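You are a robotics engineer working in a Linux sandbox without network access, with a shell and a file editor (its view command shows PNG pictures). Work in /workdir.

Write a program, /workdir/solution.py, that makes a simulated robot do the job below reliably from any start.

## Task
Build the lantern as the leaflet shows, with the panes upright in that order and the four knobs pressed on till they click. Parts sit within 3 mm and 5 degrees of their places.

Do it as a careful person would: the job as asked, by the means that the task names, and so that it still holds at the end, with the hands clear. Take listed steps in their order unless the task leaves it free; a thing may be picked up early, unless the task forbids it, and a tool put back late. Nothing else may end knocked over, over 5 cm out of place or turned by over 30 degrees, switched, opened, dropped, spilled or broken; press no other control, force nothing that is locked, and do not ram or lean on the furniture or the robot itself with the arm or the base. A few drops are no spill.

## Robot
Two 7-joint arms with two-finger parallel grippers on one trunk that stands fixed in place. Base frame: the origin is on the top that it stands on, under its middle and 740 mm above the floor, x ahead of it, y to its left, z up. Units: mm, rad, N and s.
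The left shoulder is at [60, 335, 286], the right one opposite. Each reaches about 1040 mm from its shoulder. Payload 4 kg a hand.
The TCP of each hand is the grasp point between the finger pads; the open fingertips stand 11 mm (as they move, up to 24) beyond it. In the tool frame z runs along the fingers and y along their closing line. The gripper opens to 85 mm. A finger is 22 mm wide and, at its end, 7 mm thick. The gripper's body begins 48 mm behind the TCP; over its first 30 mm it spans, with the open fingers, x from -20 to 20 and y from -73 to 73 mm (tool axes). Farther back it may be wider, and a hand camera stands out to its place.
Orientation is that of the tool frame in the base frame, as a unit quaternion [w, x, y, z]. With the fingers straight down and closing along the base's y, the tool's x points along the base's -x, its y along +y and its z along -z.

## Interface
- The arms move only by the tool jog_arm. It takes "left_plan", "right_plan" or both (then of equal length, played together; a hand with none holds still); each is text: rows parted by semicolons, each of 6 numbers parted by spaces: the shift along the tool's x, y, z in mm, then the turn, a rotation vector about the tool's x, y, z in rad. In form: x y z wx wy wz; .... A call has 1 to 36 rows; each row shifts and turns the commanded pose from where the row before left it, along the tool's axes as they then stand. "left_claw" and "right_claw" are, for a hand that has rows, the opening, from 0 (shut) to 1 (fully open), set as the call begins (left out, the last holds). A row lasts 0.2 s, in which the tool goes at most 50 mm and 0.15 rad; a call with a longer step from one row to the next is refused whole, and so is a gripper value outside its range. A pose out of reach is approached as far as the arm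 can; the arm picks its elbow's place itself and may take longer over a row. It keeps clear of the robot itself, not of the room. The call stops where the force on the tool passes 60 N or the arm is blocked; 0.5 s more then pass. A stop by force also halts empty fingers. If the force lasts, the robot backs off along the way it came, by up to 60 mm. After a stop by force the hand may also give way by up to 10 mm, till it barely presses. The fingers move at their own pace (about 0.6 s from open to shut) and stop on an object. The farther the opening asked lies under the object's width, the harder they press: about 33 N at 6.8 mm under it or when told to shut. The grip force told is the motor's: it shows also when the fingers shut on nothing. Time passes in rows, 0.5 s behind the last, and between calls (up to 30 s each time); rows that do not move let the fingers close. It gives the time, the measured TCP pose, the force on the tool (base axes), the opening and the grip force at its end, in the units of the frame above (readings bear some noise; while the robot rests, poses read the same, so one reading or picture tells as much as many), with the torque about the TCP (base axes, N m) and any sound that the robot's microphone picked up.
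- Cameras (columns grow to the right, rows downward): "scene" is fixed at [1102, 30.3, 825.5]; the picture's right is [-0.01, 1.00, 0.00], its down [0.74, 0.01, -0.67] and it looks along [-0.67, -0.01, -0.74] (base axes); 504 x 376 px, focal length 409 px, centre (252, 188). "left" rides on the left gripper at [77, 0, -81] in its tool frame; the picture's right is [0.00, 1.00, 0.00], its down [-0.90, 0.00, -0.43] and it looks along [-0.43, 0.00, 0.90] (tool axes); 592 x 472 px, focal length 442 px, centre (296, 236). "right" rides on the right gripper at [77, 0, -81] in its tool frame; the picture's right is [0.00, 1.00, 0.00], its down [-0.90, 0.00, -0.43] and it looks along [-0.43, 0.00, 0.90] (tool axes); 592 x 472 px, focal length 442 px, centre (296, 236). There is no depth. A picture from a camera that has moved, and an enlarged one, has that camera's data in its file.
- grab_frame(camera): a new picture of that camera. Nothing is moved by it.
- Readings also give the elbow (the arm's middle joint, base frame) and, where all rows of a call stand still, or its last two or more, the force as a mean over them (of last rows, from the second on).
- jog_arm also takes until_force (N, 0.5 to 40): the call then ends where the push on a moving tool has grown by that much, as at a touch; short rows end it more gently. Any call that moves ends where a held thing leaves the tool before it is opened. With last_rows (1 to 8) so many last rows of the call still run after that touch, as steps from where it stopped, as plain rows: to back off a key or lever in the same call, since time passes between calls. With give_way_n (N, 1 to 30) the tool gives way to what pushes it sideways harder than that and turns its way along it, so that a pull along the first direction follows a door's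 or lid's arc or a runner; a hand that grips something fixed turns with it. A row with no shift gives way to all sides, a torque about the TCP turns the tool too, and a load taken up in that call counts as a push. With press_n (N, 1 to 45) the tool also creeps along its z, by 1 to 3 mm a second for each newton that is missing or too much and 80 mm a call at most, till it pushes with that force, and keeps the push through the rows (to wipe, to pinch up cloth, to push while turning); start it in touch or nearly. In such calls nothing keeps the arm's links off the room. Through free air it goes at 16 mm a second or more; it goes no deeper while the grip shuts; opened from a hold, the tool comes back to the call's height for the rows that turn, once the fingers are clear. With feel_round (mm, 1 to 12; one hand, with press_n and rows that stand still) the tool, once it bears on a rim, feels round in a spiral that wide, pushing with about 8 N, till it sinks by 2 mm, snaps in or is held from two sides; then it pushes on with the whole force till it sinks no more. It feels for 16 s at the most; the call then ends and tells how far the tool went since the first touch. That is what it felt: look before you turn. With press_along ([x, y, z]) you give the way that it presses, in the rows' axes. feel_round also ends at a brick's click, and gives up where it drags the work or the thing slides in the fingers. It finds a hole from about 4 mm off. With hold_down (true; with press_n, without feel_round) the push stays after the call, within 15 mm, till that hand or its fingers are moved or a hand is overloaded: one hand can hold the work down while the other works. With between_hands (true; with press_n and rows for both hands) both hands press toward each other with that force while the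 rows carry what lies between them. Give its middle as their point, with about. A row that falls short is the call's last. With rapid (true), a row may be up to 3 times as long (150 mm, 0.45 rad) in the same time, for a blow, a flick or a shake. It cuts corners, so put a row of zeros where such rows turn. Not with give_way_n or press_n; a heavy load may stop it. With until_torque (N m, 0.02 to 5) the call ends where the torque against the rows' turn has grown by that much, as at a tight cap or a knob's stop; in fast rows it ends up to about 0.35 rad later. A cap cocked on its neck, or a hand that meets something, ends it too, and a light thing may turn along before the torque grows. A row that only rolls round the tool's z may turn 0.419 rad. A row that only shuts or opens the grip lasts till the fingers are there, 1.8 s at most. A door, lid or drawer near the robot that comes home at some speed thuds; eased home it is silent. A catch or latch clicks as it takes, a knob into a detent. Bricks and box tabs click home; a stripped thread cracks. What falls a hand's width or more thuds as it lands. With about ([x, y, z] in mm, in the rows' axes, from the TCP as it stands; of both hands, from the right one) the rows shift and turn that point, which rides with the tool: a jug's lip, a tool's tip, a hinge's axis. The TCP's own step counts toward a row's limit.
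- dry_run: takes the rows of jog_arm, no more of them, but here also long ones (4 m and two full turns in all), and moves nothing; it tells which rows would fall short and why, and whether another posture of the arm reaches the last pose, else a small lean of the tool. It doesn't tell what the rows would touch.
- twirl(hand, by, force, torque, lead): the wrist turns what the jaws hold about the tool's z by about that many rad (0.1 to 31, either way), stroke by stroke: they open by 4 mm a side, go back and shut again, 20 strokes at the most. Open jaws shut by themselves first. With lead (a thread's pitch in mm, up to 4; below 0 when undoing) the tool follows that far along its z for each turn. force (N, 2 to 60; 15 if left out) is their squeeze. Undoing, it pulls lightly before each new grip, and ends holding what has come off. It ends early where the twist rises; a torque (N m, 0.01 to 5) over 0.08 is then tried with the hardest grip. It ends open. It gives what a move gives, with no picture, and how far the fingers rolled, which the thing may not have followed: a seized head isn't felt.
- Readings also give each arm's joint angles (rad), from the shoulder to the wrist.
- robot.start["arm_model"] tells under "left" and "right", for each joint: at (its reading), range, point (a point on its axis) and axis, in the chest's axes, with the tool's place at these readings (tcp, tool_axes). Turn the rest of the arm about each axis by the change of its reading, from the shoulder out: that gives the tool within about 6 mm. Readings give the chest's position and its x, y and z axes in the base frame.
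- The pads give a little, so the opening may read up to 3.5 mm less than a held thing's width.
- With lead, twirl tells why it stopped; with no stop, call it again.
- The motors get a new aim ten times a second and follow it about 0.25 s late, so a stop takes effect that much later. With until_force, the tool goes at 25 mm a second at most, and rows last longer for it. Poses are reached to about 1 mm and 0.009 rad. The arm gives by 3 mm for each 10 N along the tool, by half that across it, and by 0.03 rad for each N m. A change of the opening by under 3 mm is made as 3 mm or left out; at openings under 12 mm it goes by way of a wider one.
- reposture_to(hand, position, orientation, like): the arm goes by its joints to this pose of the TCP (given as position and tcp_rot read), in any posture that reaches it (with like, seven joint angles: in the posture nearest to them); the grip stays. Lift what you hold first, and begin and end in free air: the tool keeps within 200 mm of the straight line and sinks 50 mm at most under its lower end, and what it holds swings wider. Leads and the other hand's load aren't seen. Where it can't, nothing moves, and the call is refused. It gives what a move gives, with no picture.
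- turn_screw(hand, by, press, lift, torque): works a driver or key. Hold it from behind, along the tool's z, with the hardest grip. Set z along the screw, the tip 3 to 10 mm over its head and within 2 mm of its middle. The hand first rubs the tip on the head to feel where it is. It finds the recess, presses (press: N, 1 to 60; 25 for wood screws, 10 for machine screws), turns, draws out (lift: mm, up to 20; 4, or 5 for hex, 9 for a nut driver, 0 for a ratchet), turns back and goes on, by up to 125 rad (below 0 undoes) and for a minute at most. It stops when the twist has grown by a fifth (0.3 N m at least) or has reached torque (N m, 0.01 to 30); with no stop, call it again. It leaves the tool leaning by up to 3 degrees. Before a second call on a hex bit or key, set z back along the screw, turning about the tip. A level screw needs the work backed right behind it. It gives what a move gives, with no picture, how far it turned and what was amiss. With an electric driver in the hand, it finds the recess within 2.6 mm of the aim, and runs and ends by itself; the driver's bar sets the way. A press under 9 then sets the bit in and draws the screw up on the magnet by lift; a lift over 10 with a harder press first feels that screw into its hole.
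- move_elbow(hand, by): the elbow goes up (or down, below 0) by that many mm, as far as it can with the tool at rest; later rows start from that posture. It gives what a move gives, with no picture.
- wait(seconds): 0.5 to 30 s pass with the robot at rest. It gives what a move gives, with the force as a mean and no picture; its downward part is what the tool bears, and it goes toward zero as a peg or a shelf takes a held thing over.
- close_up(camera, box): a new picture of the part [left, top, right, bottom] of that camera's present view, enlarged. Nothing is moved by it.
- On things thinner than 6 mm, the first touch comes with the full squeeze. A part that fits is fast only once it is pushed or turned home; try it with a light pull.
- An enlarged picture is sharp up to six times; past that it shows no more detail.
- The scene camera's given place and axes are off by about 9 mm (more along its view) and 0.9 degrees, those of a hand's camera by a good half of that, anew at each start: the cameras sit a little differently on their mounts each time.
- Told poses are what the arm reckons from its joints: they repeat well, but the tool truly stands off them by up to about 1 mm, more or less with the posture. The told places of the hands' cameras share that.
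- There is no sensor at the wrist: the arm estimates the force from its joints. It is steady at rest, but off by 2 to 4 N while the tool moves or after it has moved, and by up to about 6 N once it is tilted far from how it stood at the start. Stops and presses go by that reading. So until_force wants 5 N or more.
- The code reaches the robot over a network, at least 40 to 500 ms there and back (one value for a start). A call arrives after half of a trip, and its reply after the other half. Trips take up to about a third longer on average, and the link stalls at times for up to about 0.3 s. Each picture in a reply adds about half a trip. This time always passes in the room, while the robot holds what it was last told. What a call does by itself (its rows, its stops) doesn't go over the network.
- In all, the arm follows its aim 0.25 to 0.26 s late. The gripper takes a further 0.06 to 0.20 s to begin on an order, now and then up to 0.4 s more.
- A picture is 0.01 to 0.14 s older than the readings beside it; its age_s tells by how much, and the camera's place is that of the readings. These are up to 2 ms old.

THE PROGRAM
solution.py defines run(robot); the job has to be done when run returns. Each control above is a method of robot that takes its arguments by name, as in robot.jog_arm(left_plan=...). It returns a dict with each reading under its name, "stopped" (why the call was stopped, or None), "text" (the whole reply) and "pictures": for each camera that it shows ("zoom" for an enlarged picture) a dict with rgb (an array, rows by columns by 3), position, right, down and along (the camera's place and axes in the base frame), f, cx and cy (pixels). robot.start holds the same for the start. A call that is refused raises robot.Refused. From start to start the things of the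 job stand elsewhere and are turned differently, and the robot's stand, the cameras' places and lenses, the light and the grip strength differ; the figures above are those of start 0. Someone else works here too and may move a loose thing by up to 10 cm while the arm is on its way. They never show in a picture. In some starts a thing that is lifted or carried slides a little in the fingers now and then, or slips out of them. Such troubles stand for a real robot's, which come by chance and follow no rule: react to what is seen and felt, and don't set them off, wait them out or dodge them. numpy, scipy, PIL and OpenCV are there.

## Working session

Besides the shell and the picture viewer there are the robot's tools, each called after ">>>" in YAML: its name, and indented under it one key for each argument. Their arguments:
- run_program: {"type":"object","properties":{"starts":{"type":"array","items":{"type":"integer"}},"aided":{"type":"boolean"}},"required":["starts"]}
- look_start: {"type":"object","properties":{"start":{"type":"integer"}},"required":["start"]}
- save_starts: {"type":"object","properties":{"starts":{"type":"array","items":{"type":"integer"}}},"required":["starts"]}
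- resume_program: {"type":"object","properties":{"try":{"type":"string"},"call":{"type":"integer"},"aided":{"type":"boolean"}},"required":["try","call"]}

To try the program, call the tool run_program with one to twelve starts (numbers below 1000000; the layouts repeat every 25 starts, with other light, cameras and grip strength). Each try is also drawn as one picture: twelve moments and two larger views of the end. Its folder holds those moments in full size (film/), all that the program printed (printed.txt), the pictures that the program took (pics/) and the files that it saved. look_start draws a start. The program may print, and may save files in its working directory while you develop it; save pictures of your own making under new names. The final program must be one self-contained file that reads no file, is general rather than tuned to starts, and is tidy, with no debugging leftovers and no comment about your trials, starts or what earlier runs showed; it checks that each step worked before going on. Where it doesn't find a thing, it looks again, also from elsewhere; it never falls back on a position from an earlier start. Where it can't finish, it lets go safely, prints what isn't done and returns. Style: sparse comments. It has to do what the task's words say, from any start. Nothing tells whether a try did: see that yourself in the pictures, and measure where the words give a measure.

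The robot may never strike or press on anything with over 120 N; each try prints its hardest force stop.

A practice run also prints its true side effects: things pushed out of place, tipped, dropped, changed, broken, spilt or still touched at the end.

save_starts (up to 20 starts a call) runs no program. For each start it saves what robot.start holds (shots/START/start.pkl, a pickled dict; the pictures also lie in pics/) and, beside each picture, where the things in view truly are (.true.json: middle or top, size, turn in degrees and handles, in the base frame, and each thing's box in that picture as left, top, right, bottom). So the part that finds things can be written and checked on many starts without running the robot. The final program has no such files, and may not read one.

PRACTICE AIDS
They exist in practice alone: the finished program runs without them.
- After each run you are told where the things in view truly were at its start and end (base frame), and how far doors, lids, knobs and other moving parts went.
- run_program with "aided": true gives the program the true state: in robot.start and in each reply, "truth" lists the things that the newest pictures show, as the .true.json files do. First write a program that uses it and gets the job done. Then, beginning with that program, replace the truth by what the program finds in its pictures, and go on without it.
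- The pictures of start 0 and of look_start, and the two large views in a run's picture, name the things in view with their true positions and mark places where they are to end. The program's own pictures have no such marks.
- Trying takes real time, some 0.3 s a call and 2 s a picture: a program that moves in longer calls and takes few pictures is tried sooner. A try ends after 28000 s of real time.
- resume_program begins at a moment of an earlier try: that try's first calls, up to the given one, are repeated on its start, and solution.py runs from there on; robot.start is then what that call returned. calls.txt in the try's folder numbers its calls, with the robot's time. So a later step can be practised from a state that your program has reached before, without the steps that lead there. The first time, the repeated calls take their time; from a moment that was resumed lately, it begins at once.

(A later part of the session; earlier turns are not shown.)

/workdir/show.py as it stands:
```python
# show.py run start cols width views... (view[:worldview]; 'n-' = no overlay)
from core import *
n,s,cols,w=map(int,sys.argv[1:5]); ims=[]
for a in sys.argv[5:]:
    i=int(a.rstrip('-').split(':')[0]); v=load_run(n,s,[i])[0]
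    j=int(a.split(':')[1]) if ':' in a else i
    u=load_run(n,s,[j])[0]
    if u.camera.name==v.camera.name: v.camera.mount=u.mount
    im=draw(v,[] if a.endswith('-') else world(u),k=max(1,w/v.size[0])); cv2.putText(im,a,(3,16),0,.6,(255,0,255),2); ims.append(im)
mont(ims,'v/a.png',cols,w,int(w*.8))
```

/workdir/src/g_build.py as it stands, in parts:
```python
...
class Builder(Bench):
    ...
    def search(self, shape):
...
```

```bash
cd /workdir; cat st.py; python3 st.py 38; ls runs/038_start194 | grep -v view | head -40
```

```text
# st.py run [starts]: compact per-part summary: name/tilt(+misses)(!troubles)
import sys,glob,re
for d in sorted(glob.glob('/workdir/runs/%03d_*'%int(sys.argv[1]))):
    if len(sys.argv)>2 and d.split('start')[1] not in sys.argv[2:]: continue
    out=[]
    for l in open(d+'/log.txt'):
        m=re.search(r'\[c(\d+) t(\d+).*plan (.*?) (right|left) tilt (\d+) (\w+)',l)
        if m: out.append('| %s%s%s%s'%(m[3].split()[0][:4],'L'*(m[4]=='left'),'' if m[5]=='0' else m[5],'~'*(m[6]=='False')))
        elif 'lower False' in l: out.append('x')
        elif 'TROUBLE' in l: out.append('[c%s %s]'%(l[2:].split()[0],l.split('TROUBLE')[1].strip().replace('the ','').replace('does not sit in its place','stop')[:46]))
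        elif 'inspect False' in l: out.append('?')
        elif 'heard' in l: out.append(l.split('heard: ')[1].split("'")[0])
        elif 'STRAIGHT' in l: out.append('STR')
        elif 'Traceback' in l: out.append('CRASH')
        elif 'END' in l: out.append(l.split(']')[0])
    print(d.split('start')[1]+':',' '.join(out).replace('x x','xx').replace('x x','xx'))
194: STR | teal7 [c62 tealight is no longer where it was seen] ? | teal [c93 tealight slipped out of fingers] | teal | post | post STR | post [c228 post slipped out of fingers] | post38 [c257 post is not seen in fingers] [c262 post has shifted in fingers] [c267 post is not seen in fingers] [c272 post has shifted in fingers] [c277 post is not seen in fingers] [c282 post is not seen in fingers] [c287 post is not seen in fingers] [c292 post has shifted in fingers] [c297 post has shifted in fingers] [c309 post stop] | post | post | blos7 | sun7 x | leaf15 | snow7 | fram38 | knob snap | knob15 snap | knob15 snap | knob15 snap [c692 t1174 v217
195: | teal7 | post | post | post STR | post8 [c210 post has shifted in fingers] | blos | sun | leaf | snow | fram15 | knob15 [c389 knob is no longer where it was seen] | knob15 snap ? | knob23 snap STR | knob snap | knob172 [c558 knob stop] | knob105 [c584 knob stop] STR | knob45 snap [c630 t1090 v194
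196: | teal | post | post | post | post8 | blos15 | sun7 | leaf15 | snow7 | framL | knob snap | knob8 snap | knob8 snap | knob15 snap [c557 t916 v176
197: ? ? ? | teal52 | post | post | post | post7 | blos | sun | leaf7 | snow | fram22 | knob15 snap STR | knob15 snap | knob23 snap | knob38~ [c559 knob stop] | knob38 snap [c601 t947 v189
198: | teal [c66 tealight slipped out of fingers] | teal | post | post | post8 | post15 | blos | sun | leaf | snow | framL thud [c393 frame slipped out of fingers] | framL8 | knob snap ? | knob38 snap STR | knob23 snap | knob8 snap [c610 t1084 v187
199: | teal | post | post | post | post8 | blos | sun | leaf | snow | fram22 | knob30 STR x [c397 knob stop] snap | knob98 [c441 knob stop] | knob45 snap | knob30 snap | knob30 snap [c574 t1129 v182
200: | teal | post STR | post | post8 | post23 | blos7 | sun7 | leaf7 | snow7 | framL | knob8 snap | knob38 STR snap | knob23 snap | knob15 snap [c561 t1075 v173
201: | teal8 [c66 tealight slipped out of fingers] | teal8 | post | post | post [c201 post stop] | post8 x | blos | sun | leaf7 | snow | fram22 | knob82 [c443 knob stop] | knob38 snap | knob15 snap | knob30 snap | knob30 snap [c617 t1055 v198
202: | teal [c63 tealight slipped out of fingers] | teal | post | post | post | post8 | blos [c260 blossom pane has shifted in fingers] | sun | leaf | snow | fram22 | knob snap | knob23 snap | knob23 snap | knobL105 [c550 fingers did not get round knob] | knobL105 [c571 fingers did not get round knob] | knob128 [c602 knob stop] | knob90 [c628 knob stop] | knob38 snap [c672 t1082 v201
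203: | teal | post | post | post | post7 | blos15 | sun22 xxx | leaf15 | snow15 x | framL | knob snap | knob snap | knob15 snap | knob45 snap [c577 t1054 v188
204: | teal | post | post | post | post8 | blos | sun | leaf x | snow | fram45 | knob30 snap | knob15 snap | knob15 snap ? | knob15 snap [c541 t905 v171
205: | teal [c56 tealight is no longer where it was seen] ? ? | teal | post | post | post | post7 | blos7 | sun7 | leaf7 STR | snow7 | framL | knob8 snap | knob8 snap | knob15 snap | knob15 snap [c588 t968 v185
calls.txt
film
film.png
log.txt
pics
printed.txt
solution.py
state0047.pkl
state0131.pkl
state0162.pkl
state0205.pkl
state0341.pkl
state0376.pkl
state0406.pkl
state0438.pkl
state0466.pkl
state0499.pkl
state0529.pkl
state0560.pkl
state0601.pkl
state0641.pkl
state0681.pkl
```

View /workdir/runs/038_start194/film.png

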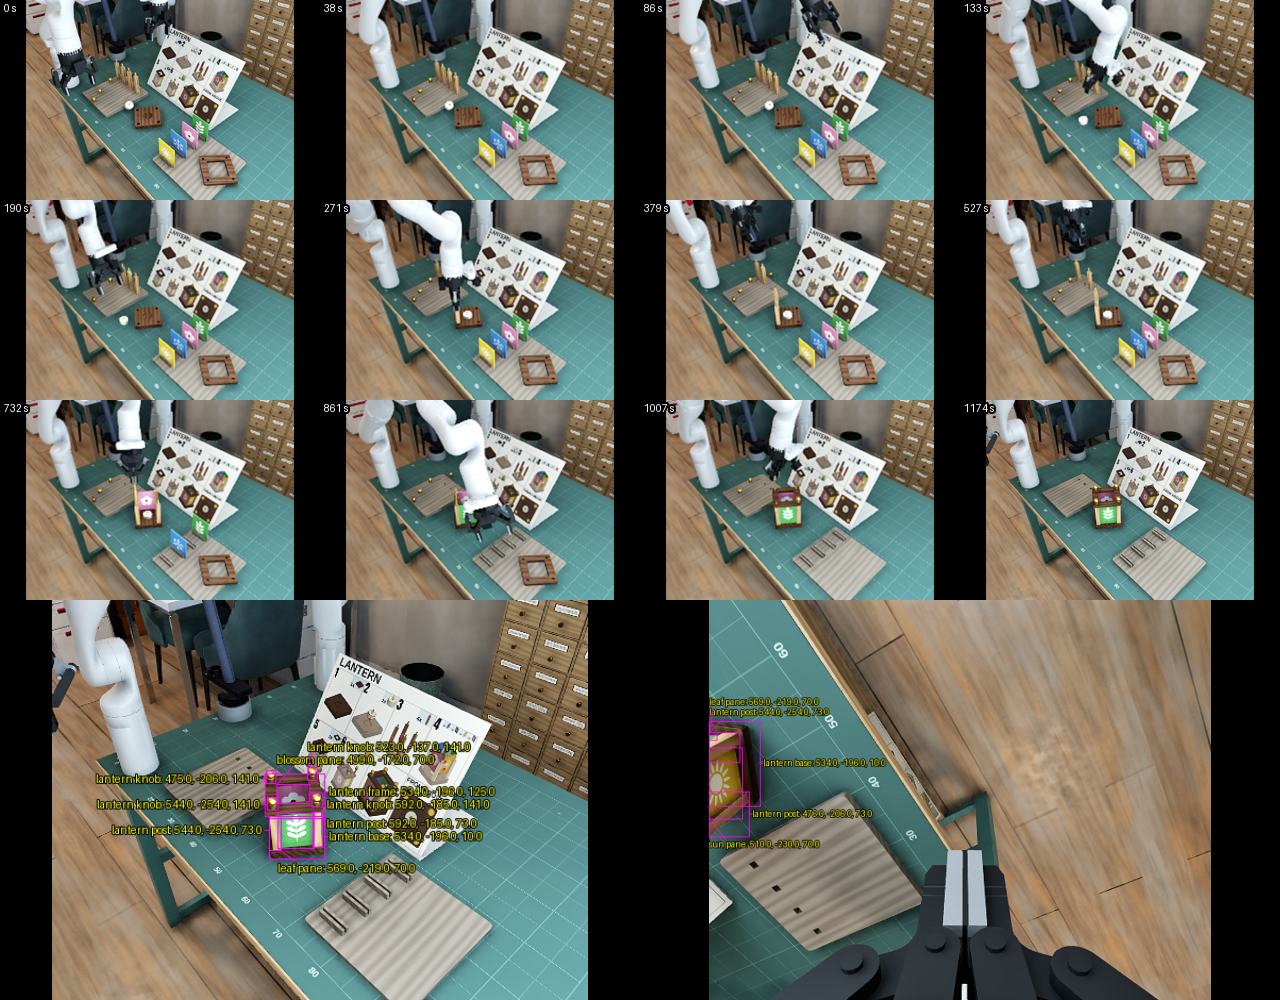

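```bash
cd /workdir; for r in 22 23 24 25 29 34 36 38; do python3 st.py $r; done > /tmp/all.txt; grep -o "[a-z]* slipped out" /tmp/all.txt | sort | uniq -c; wc -l /tmp/all.txt; grep -c "slipped out" /tmp/all.txt; grep "slipped out" /tmp/all.txt | while read l; do echo "$(echo $l | cut -d: -f1) $(echo "$l" | grep -o 'c[0-9]* [a-z ]* slipped' | tr '\n' ' ')"; done; cat seg.sh; ./seg.sh 38 194 226 312 'plan\|took\|gauge\|TROUBLE\|PUT\|inspect\|off\|lower' 200
```

```text
      5 frame slipped out
      6 knob slipped out
      3 pane slipped out
      7 post slipped out
      6 tealight slipped out
93 /tmp/all.txt
20
119 c286 leaf pane slipped c521 leaf pane slipped 
120 c61 tealight slipped 
121 c360 frame slipped 
9 c249 post slipped 
147 c104 post slipped c282 post slipped 
151 c127 post slipped c244 post slipped c545 knob slipped 
155 c161 post slipped 
161 c437 knob slipped 
163 c346 snowflake pane slipped 
166 c364 frame slipped 
168 c355 frame slipped 
172 c68 tealight slipped 
184 c599 knob slipped 
185 c350 frame slipped 
187 c466 knob slipped c1040 knob slipped 
189 c554 knob slipped 
194 c93 tealight slipped c228 post slipped 
198 c66 tealight slipped c393 frame slipped 
201 c66 tealight slipped 
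202 c63 tealight slipped 
#!/bin/bash
# seg.sh run start c0 c1 pattern
awk -v a=$3 -v b=$4 '{c=substr($1,3)+0} c>=a&&c<=b' /workdir/runs/$(printf %03d $1)_start$2/log.txt | grep "$5" | sed 's/ t[0-9]* / /; s/  */ /g; s/\[ /[/g; s/ \]/]/g; s/ drift.*//' | cut -c1-${6:-150}
[c226 v64] took post c[273.1 -134.5 98.6] yaw0.9 lean0.5/-135 width 15.9 32.9
[c228 v64] TROUBLE the post slipped out of the fingers
[c243 v69] inspect True post c[481.7 -151.3 24.4] yaw72.2 lean72.0/-16
[c243 v69] plan post right tilt 38 True [0. 10.96 98.28] 30 [649.46 0.21 48.97 0.23 0.56 -0.55] cost 4 [12] cpu 56
[c252 v70] took post c[482.5 -151.3 53.9] yaw72.3 lean72.1/-16 width 15.9 32.4
[c257 v72] TROUBLE the post is not seen in the fingers
[c262 v74] gauge 2 0.53 [-0. 0. 0.] [0. 0. 0.]
[c262 v74] TROUBLE the post has shifted in the fingers
[c267 v76] TROUBLE the post is not seen in the fingers
[c272 v78] gauge 2 0.57 [0. -0. 0.] [0. 0. 0.]
[c272 v78] TROUBLE the post has shifted in the fingers
[c277 v80] TROUBLE the post is not seen in the fingers
[c282 v82] TROUBLE the post is not seen in the fingers
[c287 v84] TROUBLE the post is not seen in the fingers
[c289 v84] elbow off 30 [1. 0.72 0.86 1.84 -0.6 1.51 -2.98] [1.06 0.78 0.99 1.84 -0.65 1.57 -2.9]
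[c292 v86] gauge 2 0.41 [-0. -0. 0.] [0. 0. 0.]
[c292 v86] TROUBLE the post has shifted in the fingers
[c297 v88] gauge 2 0.67 [-0. -0. 0.] [0. 0. 0.]
[c297 v88] TROUBLE the post has shifted in the fingers
[c303 v90] gauge 2 0.78 [-2.01 0.27 3.85] [0.08 -0.26 0.14]
[c303 v90] off [-1.78 -0.95 35.36] [0.26 0.26 -0.09]
[c306 v92] gauge 2 0.79 [-1.99 0.24 3.84] [0.12 -0.19 0.14]
[c306 v92] off [0.56 -0.94 17.3] [0.22 0.21 -0.08]
[c307 v92] lower True [0.17 -0.27 0.16] [-0.14 -0.07 -0.01]
[c309 v92] PUT False post c[325.9 -135.1 68.2] yaw180.0 lean0.2/-64 [110.76 -162.46 -5.02] [-0.16 0.01 -55.65]
[c309 v92] TROUBLE the post does not sit in its place
```

```bash
cd /workdir; for s in 194 198 201 202; do echo == $s; grep -n "teal" runs/038_start$s/log.txt | grep "took\|TROUBLE\|inspect\|plan" | cut -c1-170; done; echo; for s in 195 196 197 199 200 203 204 205; do grep "took teal" runs/038_start$s/log.txt | cut -c1-170; done; sed -n 58,70p runs/038_start202/calls.txt | cut -c1-260
```

```text
== 194
28:[c59 t123 v15] inspect True tealight c[ 427.  -214.5   23.5] yaw-103.6 lean31.9/-2
29:[c59 t123 v15] plan tealight right tilt 7 True [ 2.4   0.   29.22] 51 [513.42   0.22  36.77   0.1    0.41  -0.32] cost 2 [] cpu 23
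30:[c62 t130 v16] TROUBLE the tealight is no longer where it was seen
35:[c71 t141 v19] inspect False tealight c[ 427.  -214.2   23.5] yaw-103.6 lean31.9/-2
48:[c83 t158 v23] inspect True tealight c[ 475.9 -283.6   15.9] yaw0.0 lean0.0/137
49:[c83 t158 v23] plan tealight right tilt 0 True [-0.    0.   29.38] 51 [418.57   0.11  30.21   0.     0.     0.06] cost 1 [] cpu 28
52:[c93 t174 v24] TROUBLE the tealight slipped out of the fingers
65:[c105 t195 v28] inspect True tealight c[ 478.6 -281.7   16.3] yaw-46.2 lean0.0/-19
66:[c105 t195 v28] plan tealight right tilt 0 True [-0.    0.   29.38] 51 [421.49   0.11  30.62   0.     0.    -0.75] cost 1 [] cpu 31
68:[c115 t212 v29] took tealight c[ 479.  -281.8   46.9] yaw144.1 lean0.1/162 width 36.7 3.7
== 198
27:[c56 t114 v15] inspect True tealight c[ 316.4 -153.7   31.3] yaw-63.0 lean0.0/172
28:[c56 t114 v15] plan tealight right tilt 0 True [-0.    0.   29.38] 51 [311.31   0.6   45.6    0.     0.     0.04] cost 1 [] cpu 24
31:[c66 t132 v16] TROUBLE the tealight slipped out of the fingers
45:[c80 t152 v20] inspect True tealight c[ 328.8 -158.1   32.7] yaw-0.0 lean0.0/152
46:[c80 t152 v20] plan tealight right tilt 0 True [-0.    0.   29.38] 51 [319.15   0.57  46.99   0.     0.    -0.74] cost 1 [] cpu 28
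47:[c90 t171 v21] took tealight c[ 329.7 -158.    62.8] yaw170.1 lean0.4/-167 width 36.9 3.6
== 201
27:[c56 t109 v15] inspect True tealight c[ 314.5 -233.4   31.4] yaw-170.3 lean0.0/-180
28:[c56 t109 v15] plan tealight right tilt 8 True [-2.4   0.   29.22] 51 [315.04   0.36  45.49   0.     0.13  -0.02] cost 1 [] cpu 23
31:[c66 t129 v16] TROUBLE the tealight slipped out of the fingers
45:[c78 t149 v20] inspect True tealight c[ 311.5 -233.6   32.6] yaw-138.7 lean0.0/-163
46:[c78 t149 v20] plan tealight right tilt 8 True [-2.4   0.   29.22] 51 [298.88   0.26  46.71   0.09   0.1   -0.76] cost 1 [] cpu 27
47:[c88 t166 v21] took tealight c[ 311.8 -234.5   62.8] yaw151.3 lean0.3/139 width 36.8 2.5
== 202
27:[c53 t97 v14] inspect True tealight c[ 342.5 -237.4   31.9] yaw0.2 lean0.0/-126
28:[c53 t97 v14] plan tealight right tilt 0 True [-0.    0.   29.38] 51 [297.32   0.32  46.18   0.     0.     0.04] cost 1 [] cpu 23
31:[c63 t112 v15] TROUBLE the tealight slipped out of the fingers
45:[c75 t130 v19] inspect True tealight c[ 344.4 -236.9   32.7] yaw-15.9 lean0.0/-165
46:[c75 t130 v19] plan tealight right tilt 0 True [-0.    0.   29.38] 51 [299.21   0.32  46.93   0.     0.    -0.77] cost 1 [] cpu 27
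47:[c85 t144 v20] took tealight c[ 344.1 -237.5   63.2] yaw154.1 lean0.3/-40 width 37.2 4.3

[c66 t124 v16] took tealight c[ 379.6 -204.4   52.4] yaw175.0 lean34.6/-3 width 36.3 0.6
[c64 t129 v15] took tealight c[ 318.9 -100.7   62.4] yaw-135.0 lean0.3/23 width 36.8 3.1
[c97 t175 v27] took tealight c[ 394.4 -179.5   49.1] yaw-142.5 lean85.3/4 width 36.8 3.5
[c63 t135 v15] took tealight c[ 344.3 -305.6   62.3] yaw-174.4 lean0.1/-87 width 36.8 1.8
[c63 t140 v15] took tealight c[ 311.9 -203.    62.2] yaw-152.0 lean0.5/-121 width 36.4 1.2
[c63 t134 v15] took tealight c[314.5 -43.   62. ] yaw-150.3 lean0.5/105 width 36.5 0.6
[c65 t127 v15] took tealight c[ 328.1 -222.8   61.7] yaw-156.1 lean0.1/-168 width 36.4 5.8
[c93 t176 v25] took tealight c[ 283.2 -146.6   62.6] yaw-141.9 lean0.2/109 width 36.8 3.2
58 103.9 s dry_run
59 106.7 s jog_arm
60 108.3 s jog_arm
61 110.0 s jog_arm
62 110.1 s dry_run
63 111.5 s jog_arm
64 111.7 s dry_run
65 114.9 s jog_arm
66 115.0 s close_up
67 115.2 s dry_run
68 120.0 s jog_arm
69 120.1 s close_up
70 122.2 s dry_run
```

```bash
cd /workdir; python3 show.py 38 194 3 420 71 72 73 74 87 88; cat dev_log.py | head -70
```

```text
import pickle, time
np.set_printoptions(suppress=True, linewidth=200, precision=2)
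_views = []
_LOG = open('log.txt', 'w')
_state = {'truth': None, 'calls': 0, 't': 0}
def note(*a):
    print('[c%d t%.0f v%d]' % (_state['calls'], _state['t'], len(_views) - 1), *a, file=_LOG, flush=True)
def _keep(view, extra=None):
    P = view.told
    pic = dict(position=P.p, right=P.x, down=P.y, along=P.z, f=view.f, cx=view.middle[0] + .5, cy=view.middle[1] + .5)
    pickle.dump(dict(pic=pic, png=cv2.imencode('.png', view.raw)[1], cam=view.camera.name, mount=(view.camera.mount.p, view.camera.mount.R), truth=_state['truth'], extra=extra,
                     blockers=[(s.kind, s.pose.p, s.pose.R, s.half) for s in view.blockers]), open('view%03d.pkl' % len(_views), 'wb'))
    view.number = len(_views)
    _views.append(0)
def desc(t): return 'None' if t is None else '%s c%s yaw%.1f lean%.1f/%.0f'%(t.shape.name,t.centre.round(1),bearing(t.pose.x)/DEG,t.lean/DEG,bearing(t.pose.z)/DEG)
def hook(owner, name, after):
    f = owner[name] if isinstance(owner, dict) else getattr(owner, name)
    def g(*a, **k):
        r = f(*a, **k); after(r, *a, **k); return r
    owner.__setitem__(name, g) if isinstance(owner, dict) else setattr(owner, name, g)
def _world():
    b = _state['bench']
    return dict(things=[(t.shape.name, t.pose.p, t.pose.R, t in b.built, t is b.arm.load) for t in b.things], tool=(b.arm.tool.p, b.arm.tool.R), width=b.arm.width, call=_state['calls'])
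hook(View, '__init__', lambda r, v, p, c: setattr(v, 'raw', np.asarray(p['rgb'])))
hook(Bench, '__init__', lambda r, b, *a: _state.update(bench=b))
hook(Arm, 'look', lambda v, *a, **k: _keep(v, _world()))
hook(Bench, 'overview', lambda v, *a, **k: _keep(v, _world()))
hook(globals(), 'likeliest', lambda r, g, v, o: g and g[0].shape is not LEAFLET and note('  likeliest', len(g), desc(r[0]), round(r[1], 2), r[0] and round(filled(r[0], v, o), 2)))
hook(globals(), 'calibrate', lambda r, c, t, *a: note('  calibrate', r, c.mount.p, rotvec(c.mount.R) / DEG, desc(t[0])))
hook(globals(), 'align', lambda r, v, *a: r or note('  align failed'))
hook(Bench, 'add_leaflet', lambda r, b, v, *a: note('leaflet', len(v), desc(r)))
hook(Bench, 'straighten', lambda r, b, t: r and note('STRAIGHTENED', t))
hook(Bench, 'inspect', lambda r, b, t, *a, **k: note('inspect', r, desc(t)))
hook(Bench, 'sightings', lambda r, *a, **k: note('sightings', [desc(t) for t in r[:4]]))
hook(Arm, 'travel', lambda r, a, g, *x, **k: r or note('  no way to', a.chain.polar(g)))
hook(Trouble, '__init__', lambda r, e, *a: note('TROUBLE', *a))
class Spy:
    def __init__(s, robot): s.r = robot; s.start = robot.start; s.Refused = robot.Refused
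    def __getattr__(s, n):
        def call(**k):
            _state['calls'] += 1
            r = getattr(s.r, n)(**k)
            _state['t'] = r.get('t', _state['t'])
            if r.get('truth'): _state['truth'] = r['truth']
            odd = [l for l in r['text'].split('\n') if not l.startswith(('t:', 'left_', 'right_', 'chest', 'left joints', 'right joints', 'taken', 'every row', 'stops so far')) and 'of its own' not in l]
            if odd or r['stopped']: note('   ', n, str(r['stopped']).replace('the force on the tool changed by as much as was asked; the commanded pose now lies on the row\'s line, as far along as the tool got', 'touch'), [o[:230] for o in odd if str(r['stopped']) not in o])
            return r
        return call
```

```bash
cd /workdir; for s in 194 198 201 202; do echo == $s; grep -B3 -A1 "tealight slipped" runs/038_start$s/log.txt | cut -c1-330; done; grep -B3 -A1 "tealight slipped" runs/029_start172/log.txt runs/023_start120/log.txt| cut -c1-330; grep -h "took teal" runs/0{22,23,24,25,29,34,36,38}_*/log.txt | awk '{print $NF}' | sort -n | tr '\n' ' '
```

```text
== 194
[c83 t158 v23] plan tealight right tilt 0 True [-0.    0.   29.38] 51 [418.57   0.11  30.21   0.     0.     0.06] cost 1 [] cpu 28
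[c91 t172 v24]     jog_arm stopped in row 4 (right hand): the held thing left the tool; the commanded pose is now the measured one []
[c93 t174 v24]     jog_arm stopped in row 4 (right hand): the held thing left the tool; the commanded pose is now the measured one []
[c93 t174 v24] TROUBLE the tealight slipped out of the fingers
[c93 t174 v24] sightings []
== 198
[c56 t114 v15] plan tealight right tilt 0 True [-0.    0.   29.38] 51 [311.31   0.6   45.6    0.     0.     0.04] cost 1 [] cpu 24
[c64 t131 v16]     jog_arm stopped in row 4 (right hand): the held thing left the tool; the commanded pose is now the measured one []
[c66 t132 v16]     jog_arm stopped in row 2 (right hand): the held thing left the tool; the commanded pose is now the measured one []
[c66 t132 v16] TROUBLE the tealight slipped out of the fingers
[c68 t135 v16] sightings []
== 201
[c56 t109 v15] plan tealight right tilt 8 True [-2.4   0.   29.22] 51 [315.04   0.36  45.49   0.     0.13  -0.02] cost 1 [] cpu 23
[c64 t127 v16]     jog_arm stopped in row 4 (right hand): the held thing left the tool; the commanded pose is now the measured one []
[c66 t129 v16]     jog_arm stopped in row 6 (right hand): the held thing left the tool; the commanded pose is now the measured one []
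[c66 t129 v16] TROUBLE the tealight slipped out of the fingers
[c66 t129 v16] sightings []
== 202
[c53 t97 v14] plan tealight right tilt 0 True [-0.    0.   29.38] 51 [297.32   0.32  46.18   0.     0.     0.04] cost 1 [] cpu 23
[c61 t110 v15]     jog_arm stopped in row 4 (right hand): the held thing left the tool; the commanded pose is now the measured one []
[c63 t112 v15]     jog_arm stopped in row 5 (right hand): the held thing left the tool; the commanded pose is now the measured one []
[c63 t112 v15] TROUBLE the tealight slipped out of the fingers
[c63 t112 v15] sightings []
runs/029_start172/log.txt-[c56 t107 v15] inspect True tealight c[ 395.5 -180.7   18.9] yaw-89.9 lean88.1/2
runs/029_start172/log.txt-[c56 t107 v15] plan tealight right tilt 52 True [10.32  0.   27.74] 51 [548.64   0.27  29.63   0.17   0.6   -0.24] cost 6 [] cpu 37
runs/029_start172/log.txt-[c68 t136 v16]     jog_arm stopped in row 5 (right hand): the held thing left the tool; the commanded pose is now the measured one []
runs/029_start172/log.txt:[c68 t136 v16] TROUBLE the tealight slipped out of the fingers
runs/029_start172/log.txt-[c68 t136 v16] sightings []
--
runs/023_start120/log.txt-[c52 t114 v15] plan tealight right tilt 7 True [ 2.4   0.   29.22] 51 [472.46   0.23  35.6    0.16   0.43  -0.21] cost 2 [] cpu 29
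runs/023_start120/log.txt-[c60 t132 v16]     jog_arm stopped in row 4 (right hand): the held thing left the tool; the commanded pose is now the measured one []
runs/023_start120/log.txt-[c61 t133 v16]     jog_arm stopped in row 4 (right hand): the held thing left the tool; the commanded pose is now the measured one []
runs/023_start120/log.txt:[c61 t133 v16] TROUBLE the tealight slipped out of the fingers
runs/023_start120/log.txt-[c61 t133 v16] sightings []
0.4 0.5 0.5 0.6 0.6 0.6 0.6 0.7 0.7 0.9 1.0 1.0 1.0 1.0 1.1 1.1 1.1 1.1 1.1 1.2 1.2 1.2 1.3 1.4 1.5 1.5 1.5 1.5 1.5 1.6 1.7 1.7 1.7 1.8 1.8 1.8 1.9 2.0 2.0 2.0 2.0 2.2 2.3 2.3 2.3 2.4 2.5 2.6 2.6 2.9 2.9 3.0 3.0 3.1 3.2 3.2 3.2 3.3 3.3 3.5 3.6 3.6 3.6 3.7 3.7 3.8 3.8 3.8 3.8 3.8 3.8 4.0 4.1 4.1 4.1 4.2 4.2 4.3 4.3 4.3 4.4 4.4 4.6 4.6 4.7 5.0 5.1 5.5 5.5 5.7 5.8 5.8 5.9 6.1 6.2 6.3 6.7 6.8 7.4 
```

View /workdir/v/a.png

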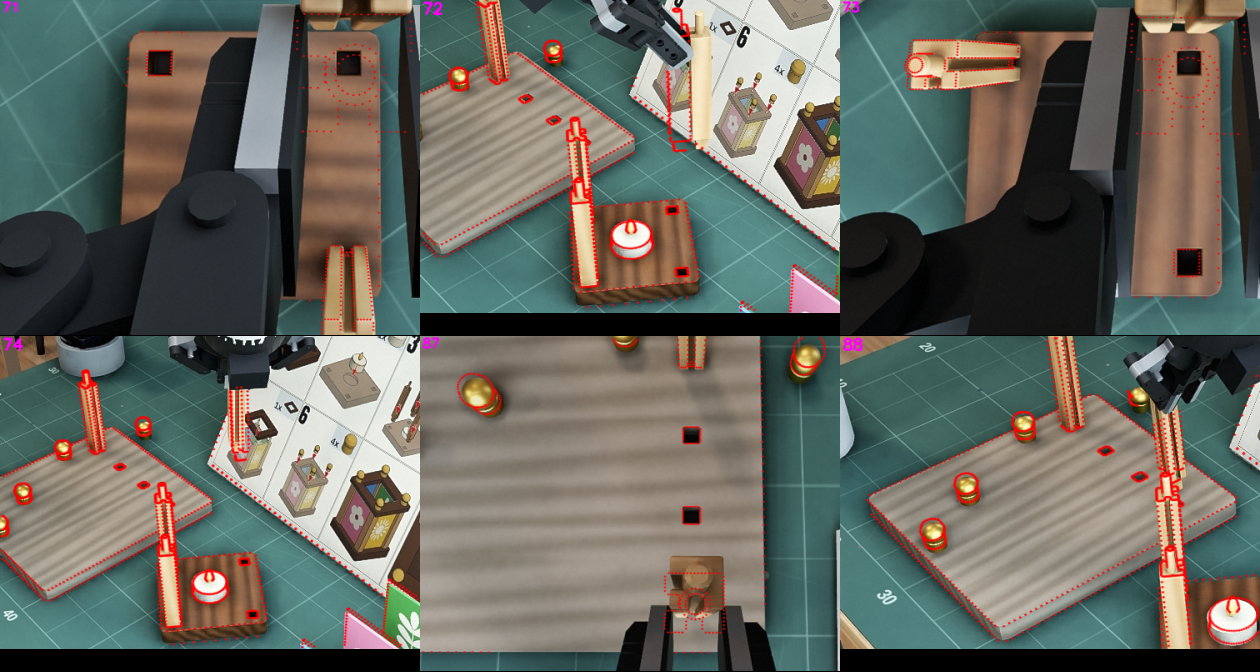

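```bash
cd /workdir; python3 show.py 38 194 4 400 70 72 74 76 78 80 82 84 86 88 90 89; grep -c "left the tool" runs/0{22,23,24,25,29,34,36,38}_*/log.txt | grep -v ":0" | tr '\n' ' '; grep -h -A1 "left the tool" runs/0{22,23,24,25,29,34,36,38}_*/log.txt | grep "took" | cut -c1-150
```

```text
runs/022_start102/log.txt:1 runs/022_start109/log.txt:1 runs/022_start111/log.txt:1 runs/022_start113/log.txt:1 runs/023_start119/log.txt:2 runs/023_start120/log.txt:2 runs/023_start121/log.txt:1 runs/023_start9/log.txt:1 runs/024_start141/log.txt:1 runs/024_start142/log.txt:1 runs/024_start143/log.txt:1 runs/024_start144/log.txt:1 runs/024_start147/log.txt:2 runs/024_start151/log.txt:4 runs/024_start152/log.txt:1 runs/025_start155/log.txt:1 runs/025_start160/log.txt:1 runs/025_start161/log.txt:1 runs/025_start163/log.txt:1 runs/029_start1013/log.txt:1 runs/029_start166/log.txt:1 runs/029_start168/log.txt:2 runs/029_start169/log.txt:1 runs/029_start172/log.txt:1 runs/034_start173/log.txt:1 runs/034_start176/log.txt:1 runs/034_start179/log.txt:1 runs/034_start180/log.txt:1 runs/034_start182/log.txt:1 runs/034_start183/log.txt:1 runs/036_start183/log.txt:1 runs/036_start184/log.txt:1 runs/036_start185/log.txt:2 runs/036_start187/log.txt:2 runs/036_start189/log.txt:1 runs/038_start194/log.txt:3 runs/038_start197/log.txt:1 runs/038_start198/log.txt:3 runs/038_start201/log.txt:2 runs/038_start202/log.txt:2 runs/038_start205/log.txt:1 [c61 t140 v16] took tealight c[ 343.9 -236.8   61.5] yaw-163.7 lean0.2/-127 width 36.7 3.7
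[c89 t178 v21] took tealight c[ 478.2 -319.4   44.2] yaw38.7 lean136.4/-178 width 37.3 4.6
[c64 t130 v17] took tealight c[ 323.4 -242.3   61. ] yaw-165.9 lean0.3/71 width 36.7 3.0
[c58 t126 v15] took tealight c[ 292.5 -106.9   63. ] yaw-137.1 lean0.3/-69 width 36.9 4.7
[c61 t122 v15] took tealight c[ 345.8 -264.    62.1] yaw-162.1 lean0.3/-108 width 36.7 5.5
[c61 t114 v15] took tealight c[ 351.1 -259.7   61.6] yaw-162.9 lean0.3/144 width 37.2 2.9
[c61 t120 v15] took tealight c[ 347.2 -304.2   61.1] yaw-172.3 lean0.0/-172 width 37.3 2.6
[c97 t227 v26] took tealight c[ 470.7 -124.4   46.2] yaw-177.1 lean0.2/-134 width 36.7 3.6
[c61 t113 v15] took tealight c[ 313.2 -233.6   62. ] yaw-163.8 lean0.1/80 width 36.8 3.3
[c63 t117 v15] took tealight c[ 342.4 -237.    61.5] yaw-160.3 lean0.1/-80 width 36.7 7.4
[c61 t112 v15] took tealight c[ 358.2 -348.1   53. ] yaw98.6 lean35.1/-92 width 36.8 3.8
[c64 t130 v15] took tealight c[ 293.2 -106.    62.5] yaw-136.3 lean0.4/-50 width 36.7 3.8
[c65 t140 v15] took tealight c[ 348.2 -304.1   62. ] yaw-172.9 lean0.6/-86 width 36.7 5.8
[c87 t165 v22] took tealight c[ 449.2 -251.1   47. ] yaw-166.1 lean0.3/142 width 37.1 3.2
[c63 t119 v15] took tealight c[ 317.4 -153.4   61.7] yaw-148.6 lean0.3/-74 width 36.7 4.4
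[c63 t136 v15] took tealight c[ 312.2 -233.5   61.2] yaw-163.2 lean0.4/-40 width 36.4 2.4
[c63 t112 v15] took tealight c[ 328.3 -221.7   61.6] yaw-162.2 lean0.5/162 width 37.2 3.3
[c63 t126 v15] took tealight c[ 347.  -122.5   61.6] yaw-146.5 lean0.3/-47 width 37.2 4.1
[c63 t126 v15] took tealight c[ 350.7 -142.4   61.5] yaw-145.4 lean0.1/107 width 37.0 3.6
[c66 t131 v16] took tealight c[ 328.4 -154.1   62.5] yaw-148.2 lean0.2/16 width 36.4 1.5
[c63 t125 v15] took tealight c[ 327.7 -153.8   61.1] yaw-147.5 lean0.0/-147 width 36.4 2.9
[c63 t111 v15] took tealight c[ 358.1 -346.9   53. ] yaw96.5 lean35.5/-91 width 37.3 3.8
[c97 t175 v27] took tealight c[ 394.4 -179.5   49.1] yaw-142.5 lean85.3/4 width 36.8 3.5
[c93 t176 v25] took tealight c[ 283.2 -146.6   62.6] yaw-141.9 lean0.2/109 width 36.8 3.2
```

View /workdir/v/a.png

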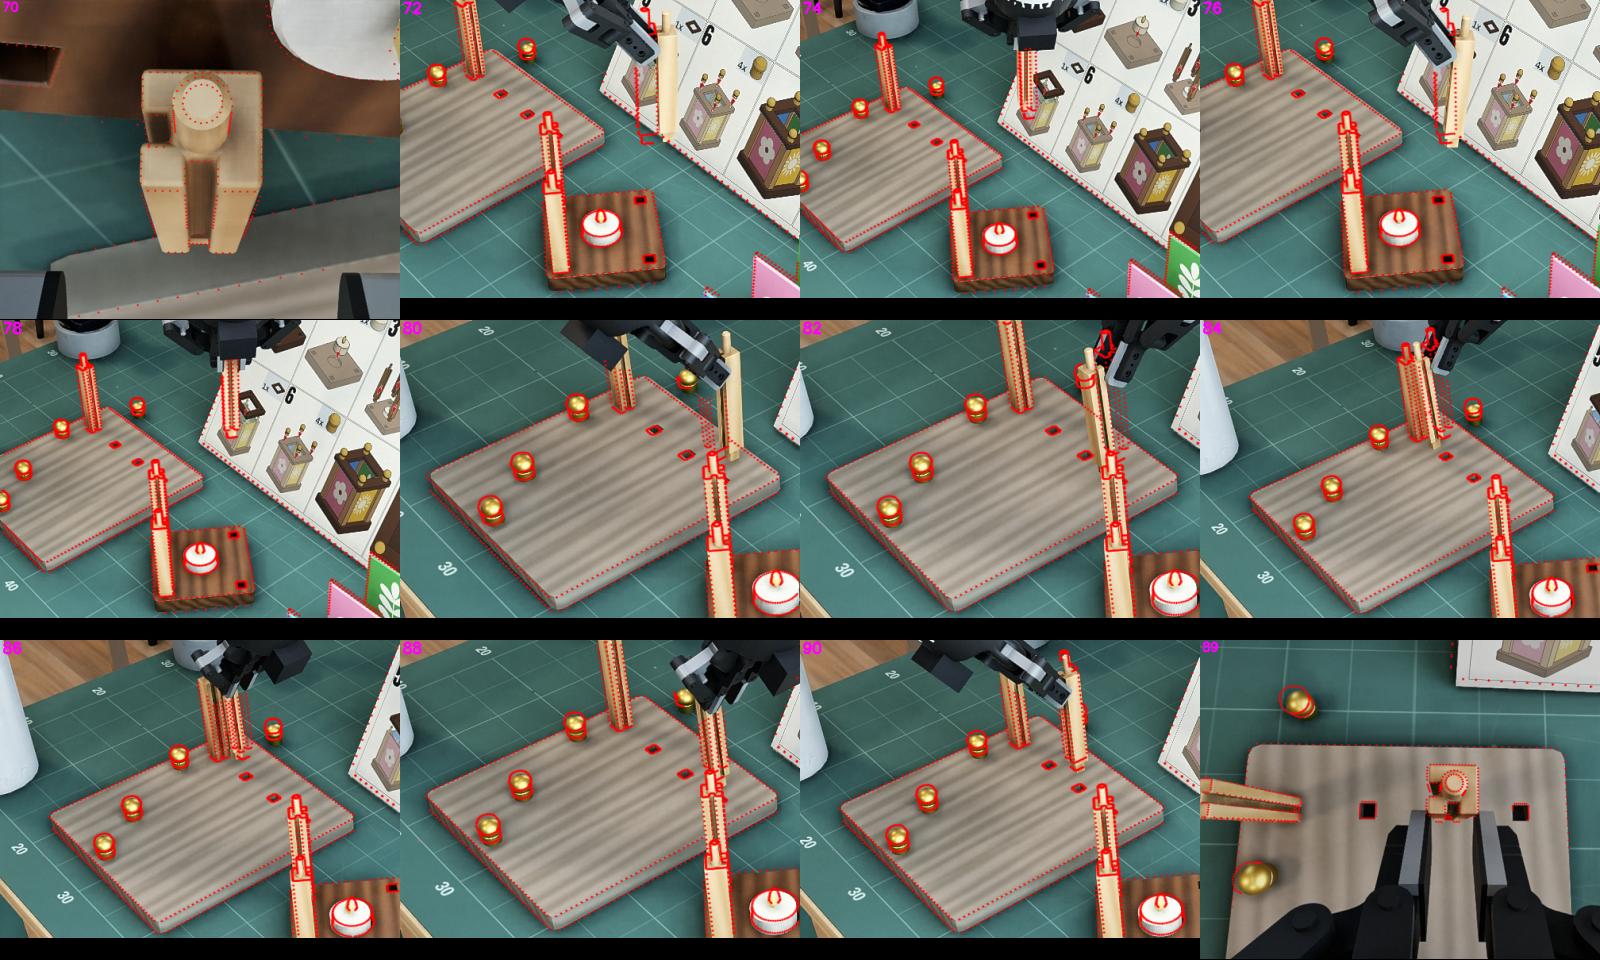

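```bash
cd /workdir; sed -n 1,140p src/a_geom.py; cat ed.py; python3 - <<'E'
import glob,re,collections,numpy as np
D=collections.defaultdict(list)
for f in glob.glob('runs/03[468]_*/log.txt'):
    cur=None
    for l in open(f):
        m=re.search(r'\] took (\w+)',l)
        if m: cur=m[1]
        m=re.search(r'gauge (\d) ([\d.]+)',l)
        if m: D[cur].append(float(m[2]))
for k,v in D.items(): print(k,len(v),np.percentile(v,[0,2,10,50,90]).round(2))
E
```

```text
"""Builds the lantern kit: tealight, posts, panes, frame and knobs. Units: mm, rad, N."""
import copy
import itertools
from collections import namedtuple
from functools import lru_cache

import cv2
import numpy as np
from scipy import ndimage
from scipy.optimize import least_squares
from scipy.spatial import ConvexHull
from scipy.spatial.transform import Rotation

X, Y, Z = np.eye(3)
DEG = np.pi / 180
CORNERS = np.array([(-1, -1), (1, -1), (1, 1), (-1, 1)], float)
norm = np.linalg.norm
rng = np.random.default_rng(0)


class Trouble(Exception):
    """A step did not work; it may be tried again."""


# ---------------------------------------------------------------- geometry

def unit(v):
    return v / np.maximum(norm(v, axis=-1, keepdims=True), 1e-9)


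def turn(vector):
    return cv2.Rodrigues(np.array(vector, float))[0]


def rotvec(R):
    return cv2.Rodrigues(np.ascontiguousarray(R))[0].ravel()


def heading(angle):
    return np.array([np.cos(angle), np.sin(angle), 0.0])


def bearing(v):
    return np.arctan2(v[..., 1], v[..., 0])


def between(a, b):
    return np.arccos(np.clip(unit(a) @ unit(b), -1, 1))


def wrap(angle):
    return (angle + np.pi) % (2 * np.pi) - np.pi


def swing(a, b):
    """The shortest rotation that takes direction a to direction b."""
    axis = np.cross(a, b)
    return turn((unit(axis) if norm(axis) > 1e-9 else X) * between(a, b))


def flat(v):
    return np.asarray(v, float) * (1, 1, 0)


class Pose:
    """A place and a turn, or a batch of them."""

    def __init__(self, p=(0, 0, 0), R=None):
        self.p = np.array(p, float)
        self.R = np.eye(3) if R is None else R

    x = property(lambda self: self.R[..., 0])
    y = property(lambda self: self.R[..., 1])
    z = property(lambda self: self.R[..., 2])

    def __getitem__(self, which):
        return Pose(self.p[which], self.R[which])

    def __matmul__(self, other):
        if isinstance(other, Pose):
            return Pose((self.R @ other.p[..., None])[..., 0] + self.p, self.R @ other.R)
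        points = np.asarray(other, float)
        return points @ self.R.swapaxes(-1, -2) + (self.p if points.ndim == 1 else self.p[..., None, :])

    def inv(self):
        return Pose(-self.p @ self.R, self.R.T)

    def local(self, points):
        return (points - self.p) @ self.R

    def shifted(self, by):
        return Pose(self.p + by, self.R)

    def twisted(self, twist):
        return Pose(self.p + twist[:3], turn(twist[3:]) @ self.R)

    def toward(self, other, share):
        return self.twisted(share * np.r_[other.p - self.p, rotvec(other.R @ self.R.T)])


def stack(poses):
    return Pose(np.reshape([pose.p for pose in poses], (-1, 3)), np.reshape([pose.R for pose in poses], (-1, 3, 3)))


def twist_between(a, b):
    return 2 * np.arcsin(np.minimum(norm(a.R - b.R, axis=(-2, -1)) / 8 ** 0.5, 1))


def apart(a, b):
    return norm(a.p - b.p, axis=-1) + 100 * twist_between(a, b)


def standing(p, yaw=0.0):
    return Pose(p, turn(Z * yaw))


def spins(count):
    return [standing((0, 0, 0), 2 * np.pi * k / count) for k in range(count)]


def tilted(degrees):
    return Pose(R=turn(Y * degrees * DEG))


def freedom(shifts=(), turns=()):
    """The twists that a fit may use, each as long as the doubt about it."""
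    return np.array([np.r_[s, 0, 0, 0] for s in shifts] + [np.r_[0, 0, 0, t] for t in turns], float)


class Solid:
    """A box, a rod along z or a ball, given by its half sizes."""

    def __init__(self, kind, pose, half):
        self.kind = kind
        self.pose = pose if isinstance(pose, Pose) else Pose(pose)
        self.half = np.array(half, float)

    def at(self, pose):
        return Solid(self.kind, pose @ self.pose, self.half)

def rep(f,a,b,n=1):
    p='/workdir/'+(f if '.' in f else 'src/'+[x for x in __import__('os').listdir('/workdir/src') if x.startswith(f+'_')][0])
    s=open(p).read(); assert s.count(a)==n,(f,s.count(a),a[:80]); open(p,'w').write(s.replace(a,b))
def repdef(f,name,b):
    """replace a def (method or function) by name"""
    import re
    p='/workdir/src/'+[x for x in __import__('os').listdir('/workdir/src') if x.startswith(f+'_')][0]
    L=open(p).read().split('\n'); ks=[k for k,l in enumerate(L) if re.match(r'\s*def %s\('%name,l) and len(l)-len(l.lstrip())<=4]; assert len(ks)==1,(name,ks)
    k=ks[0]; ind=len(L[k])-len(L[k].lstrip()); e=k+1
    while e<len(L) and (not L[e].strip() or len(L[e])-len(L[e].lstrip())>ind): e+=1
    while not L[e-1].strip(): e-=1
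    if b: L[k:e]=b.strip('\n').split('\n')
    else: del L[k:e+(1 if ind else 2)]
    open(p,'w').write('\n'.join(L))
tealight 81 [0.59 0.61 0.64 0.68 0.74]
post 337 [0.41 0.68 0.76 0.83 0.9 ]
blossom 93 [0.69 0.7  0.76 0.85 0.9 ]
sun 94 [0.68 0.68 0.73 0.79 0.85]
leaf 93 [0.72 0.73 0.74 0.82 0.87]
snowflake 97 [0.71 0.74 0.79 0.83 0.9 ]
frame 72 [0.63 0.66 0.74 0.85 0.89]
knob 344 [0.63 0.67 0.7  0.77 0.83]
```

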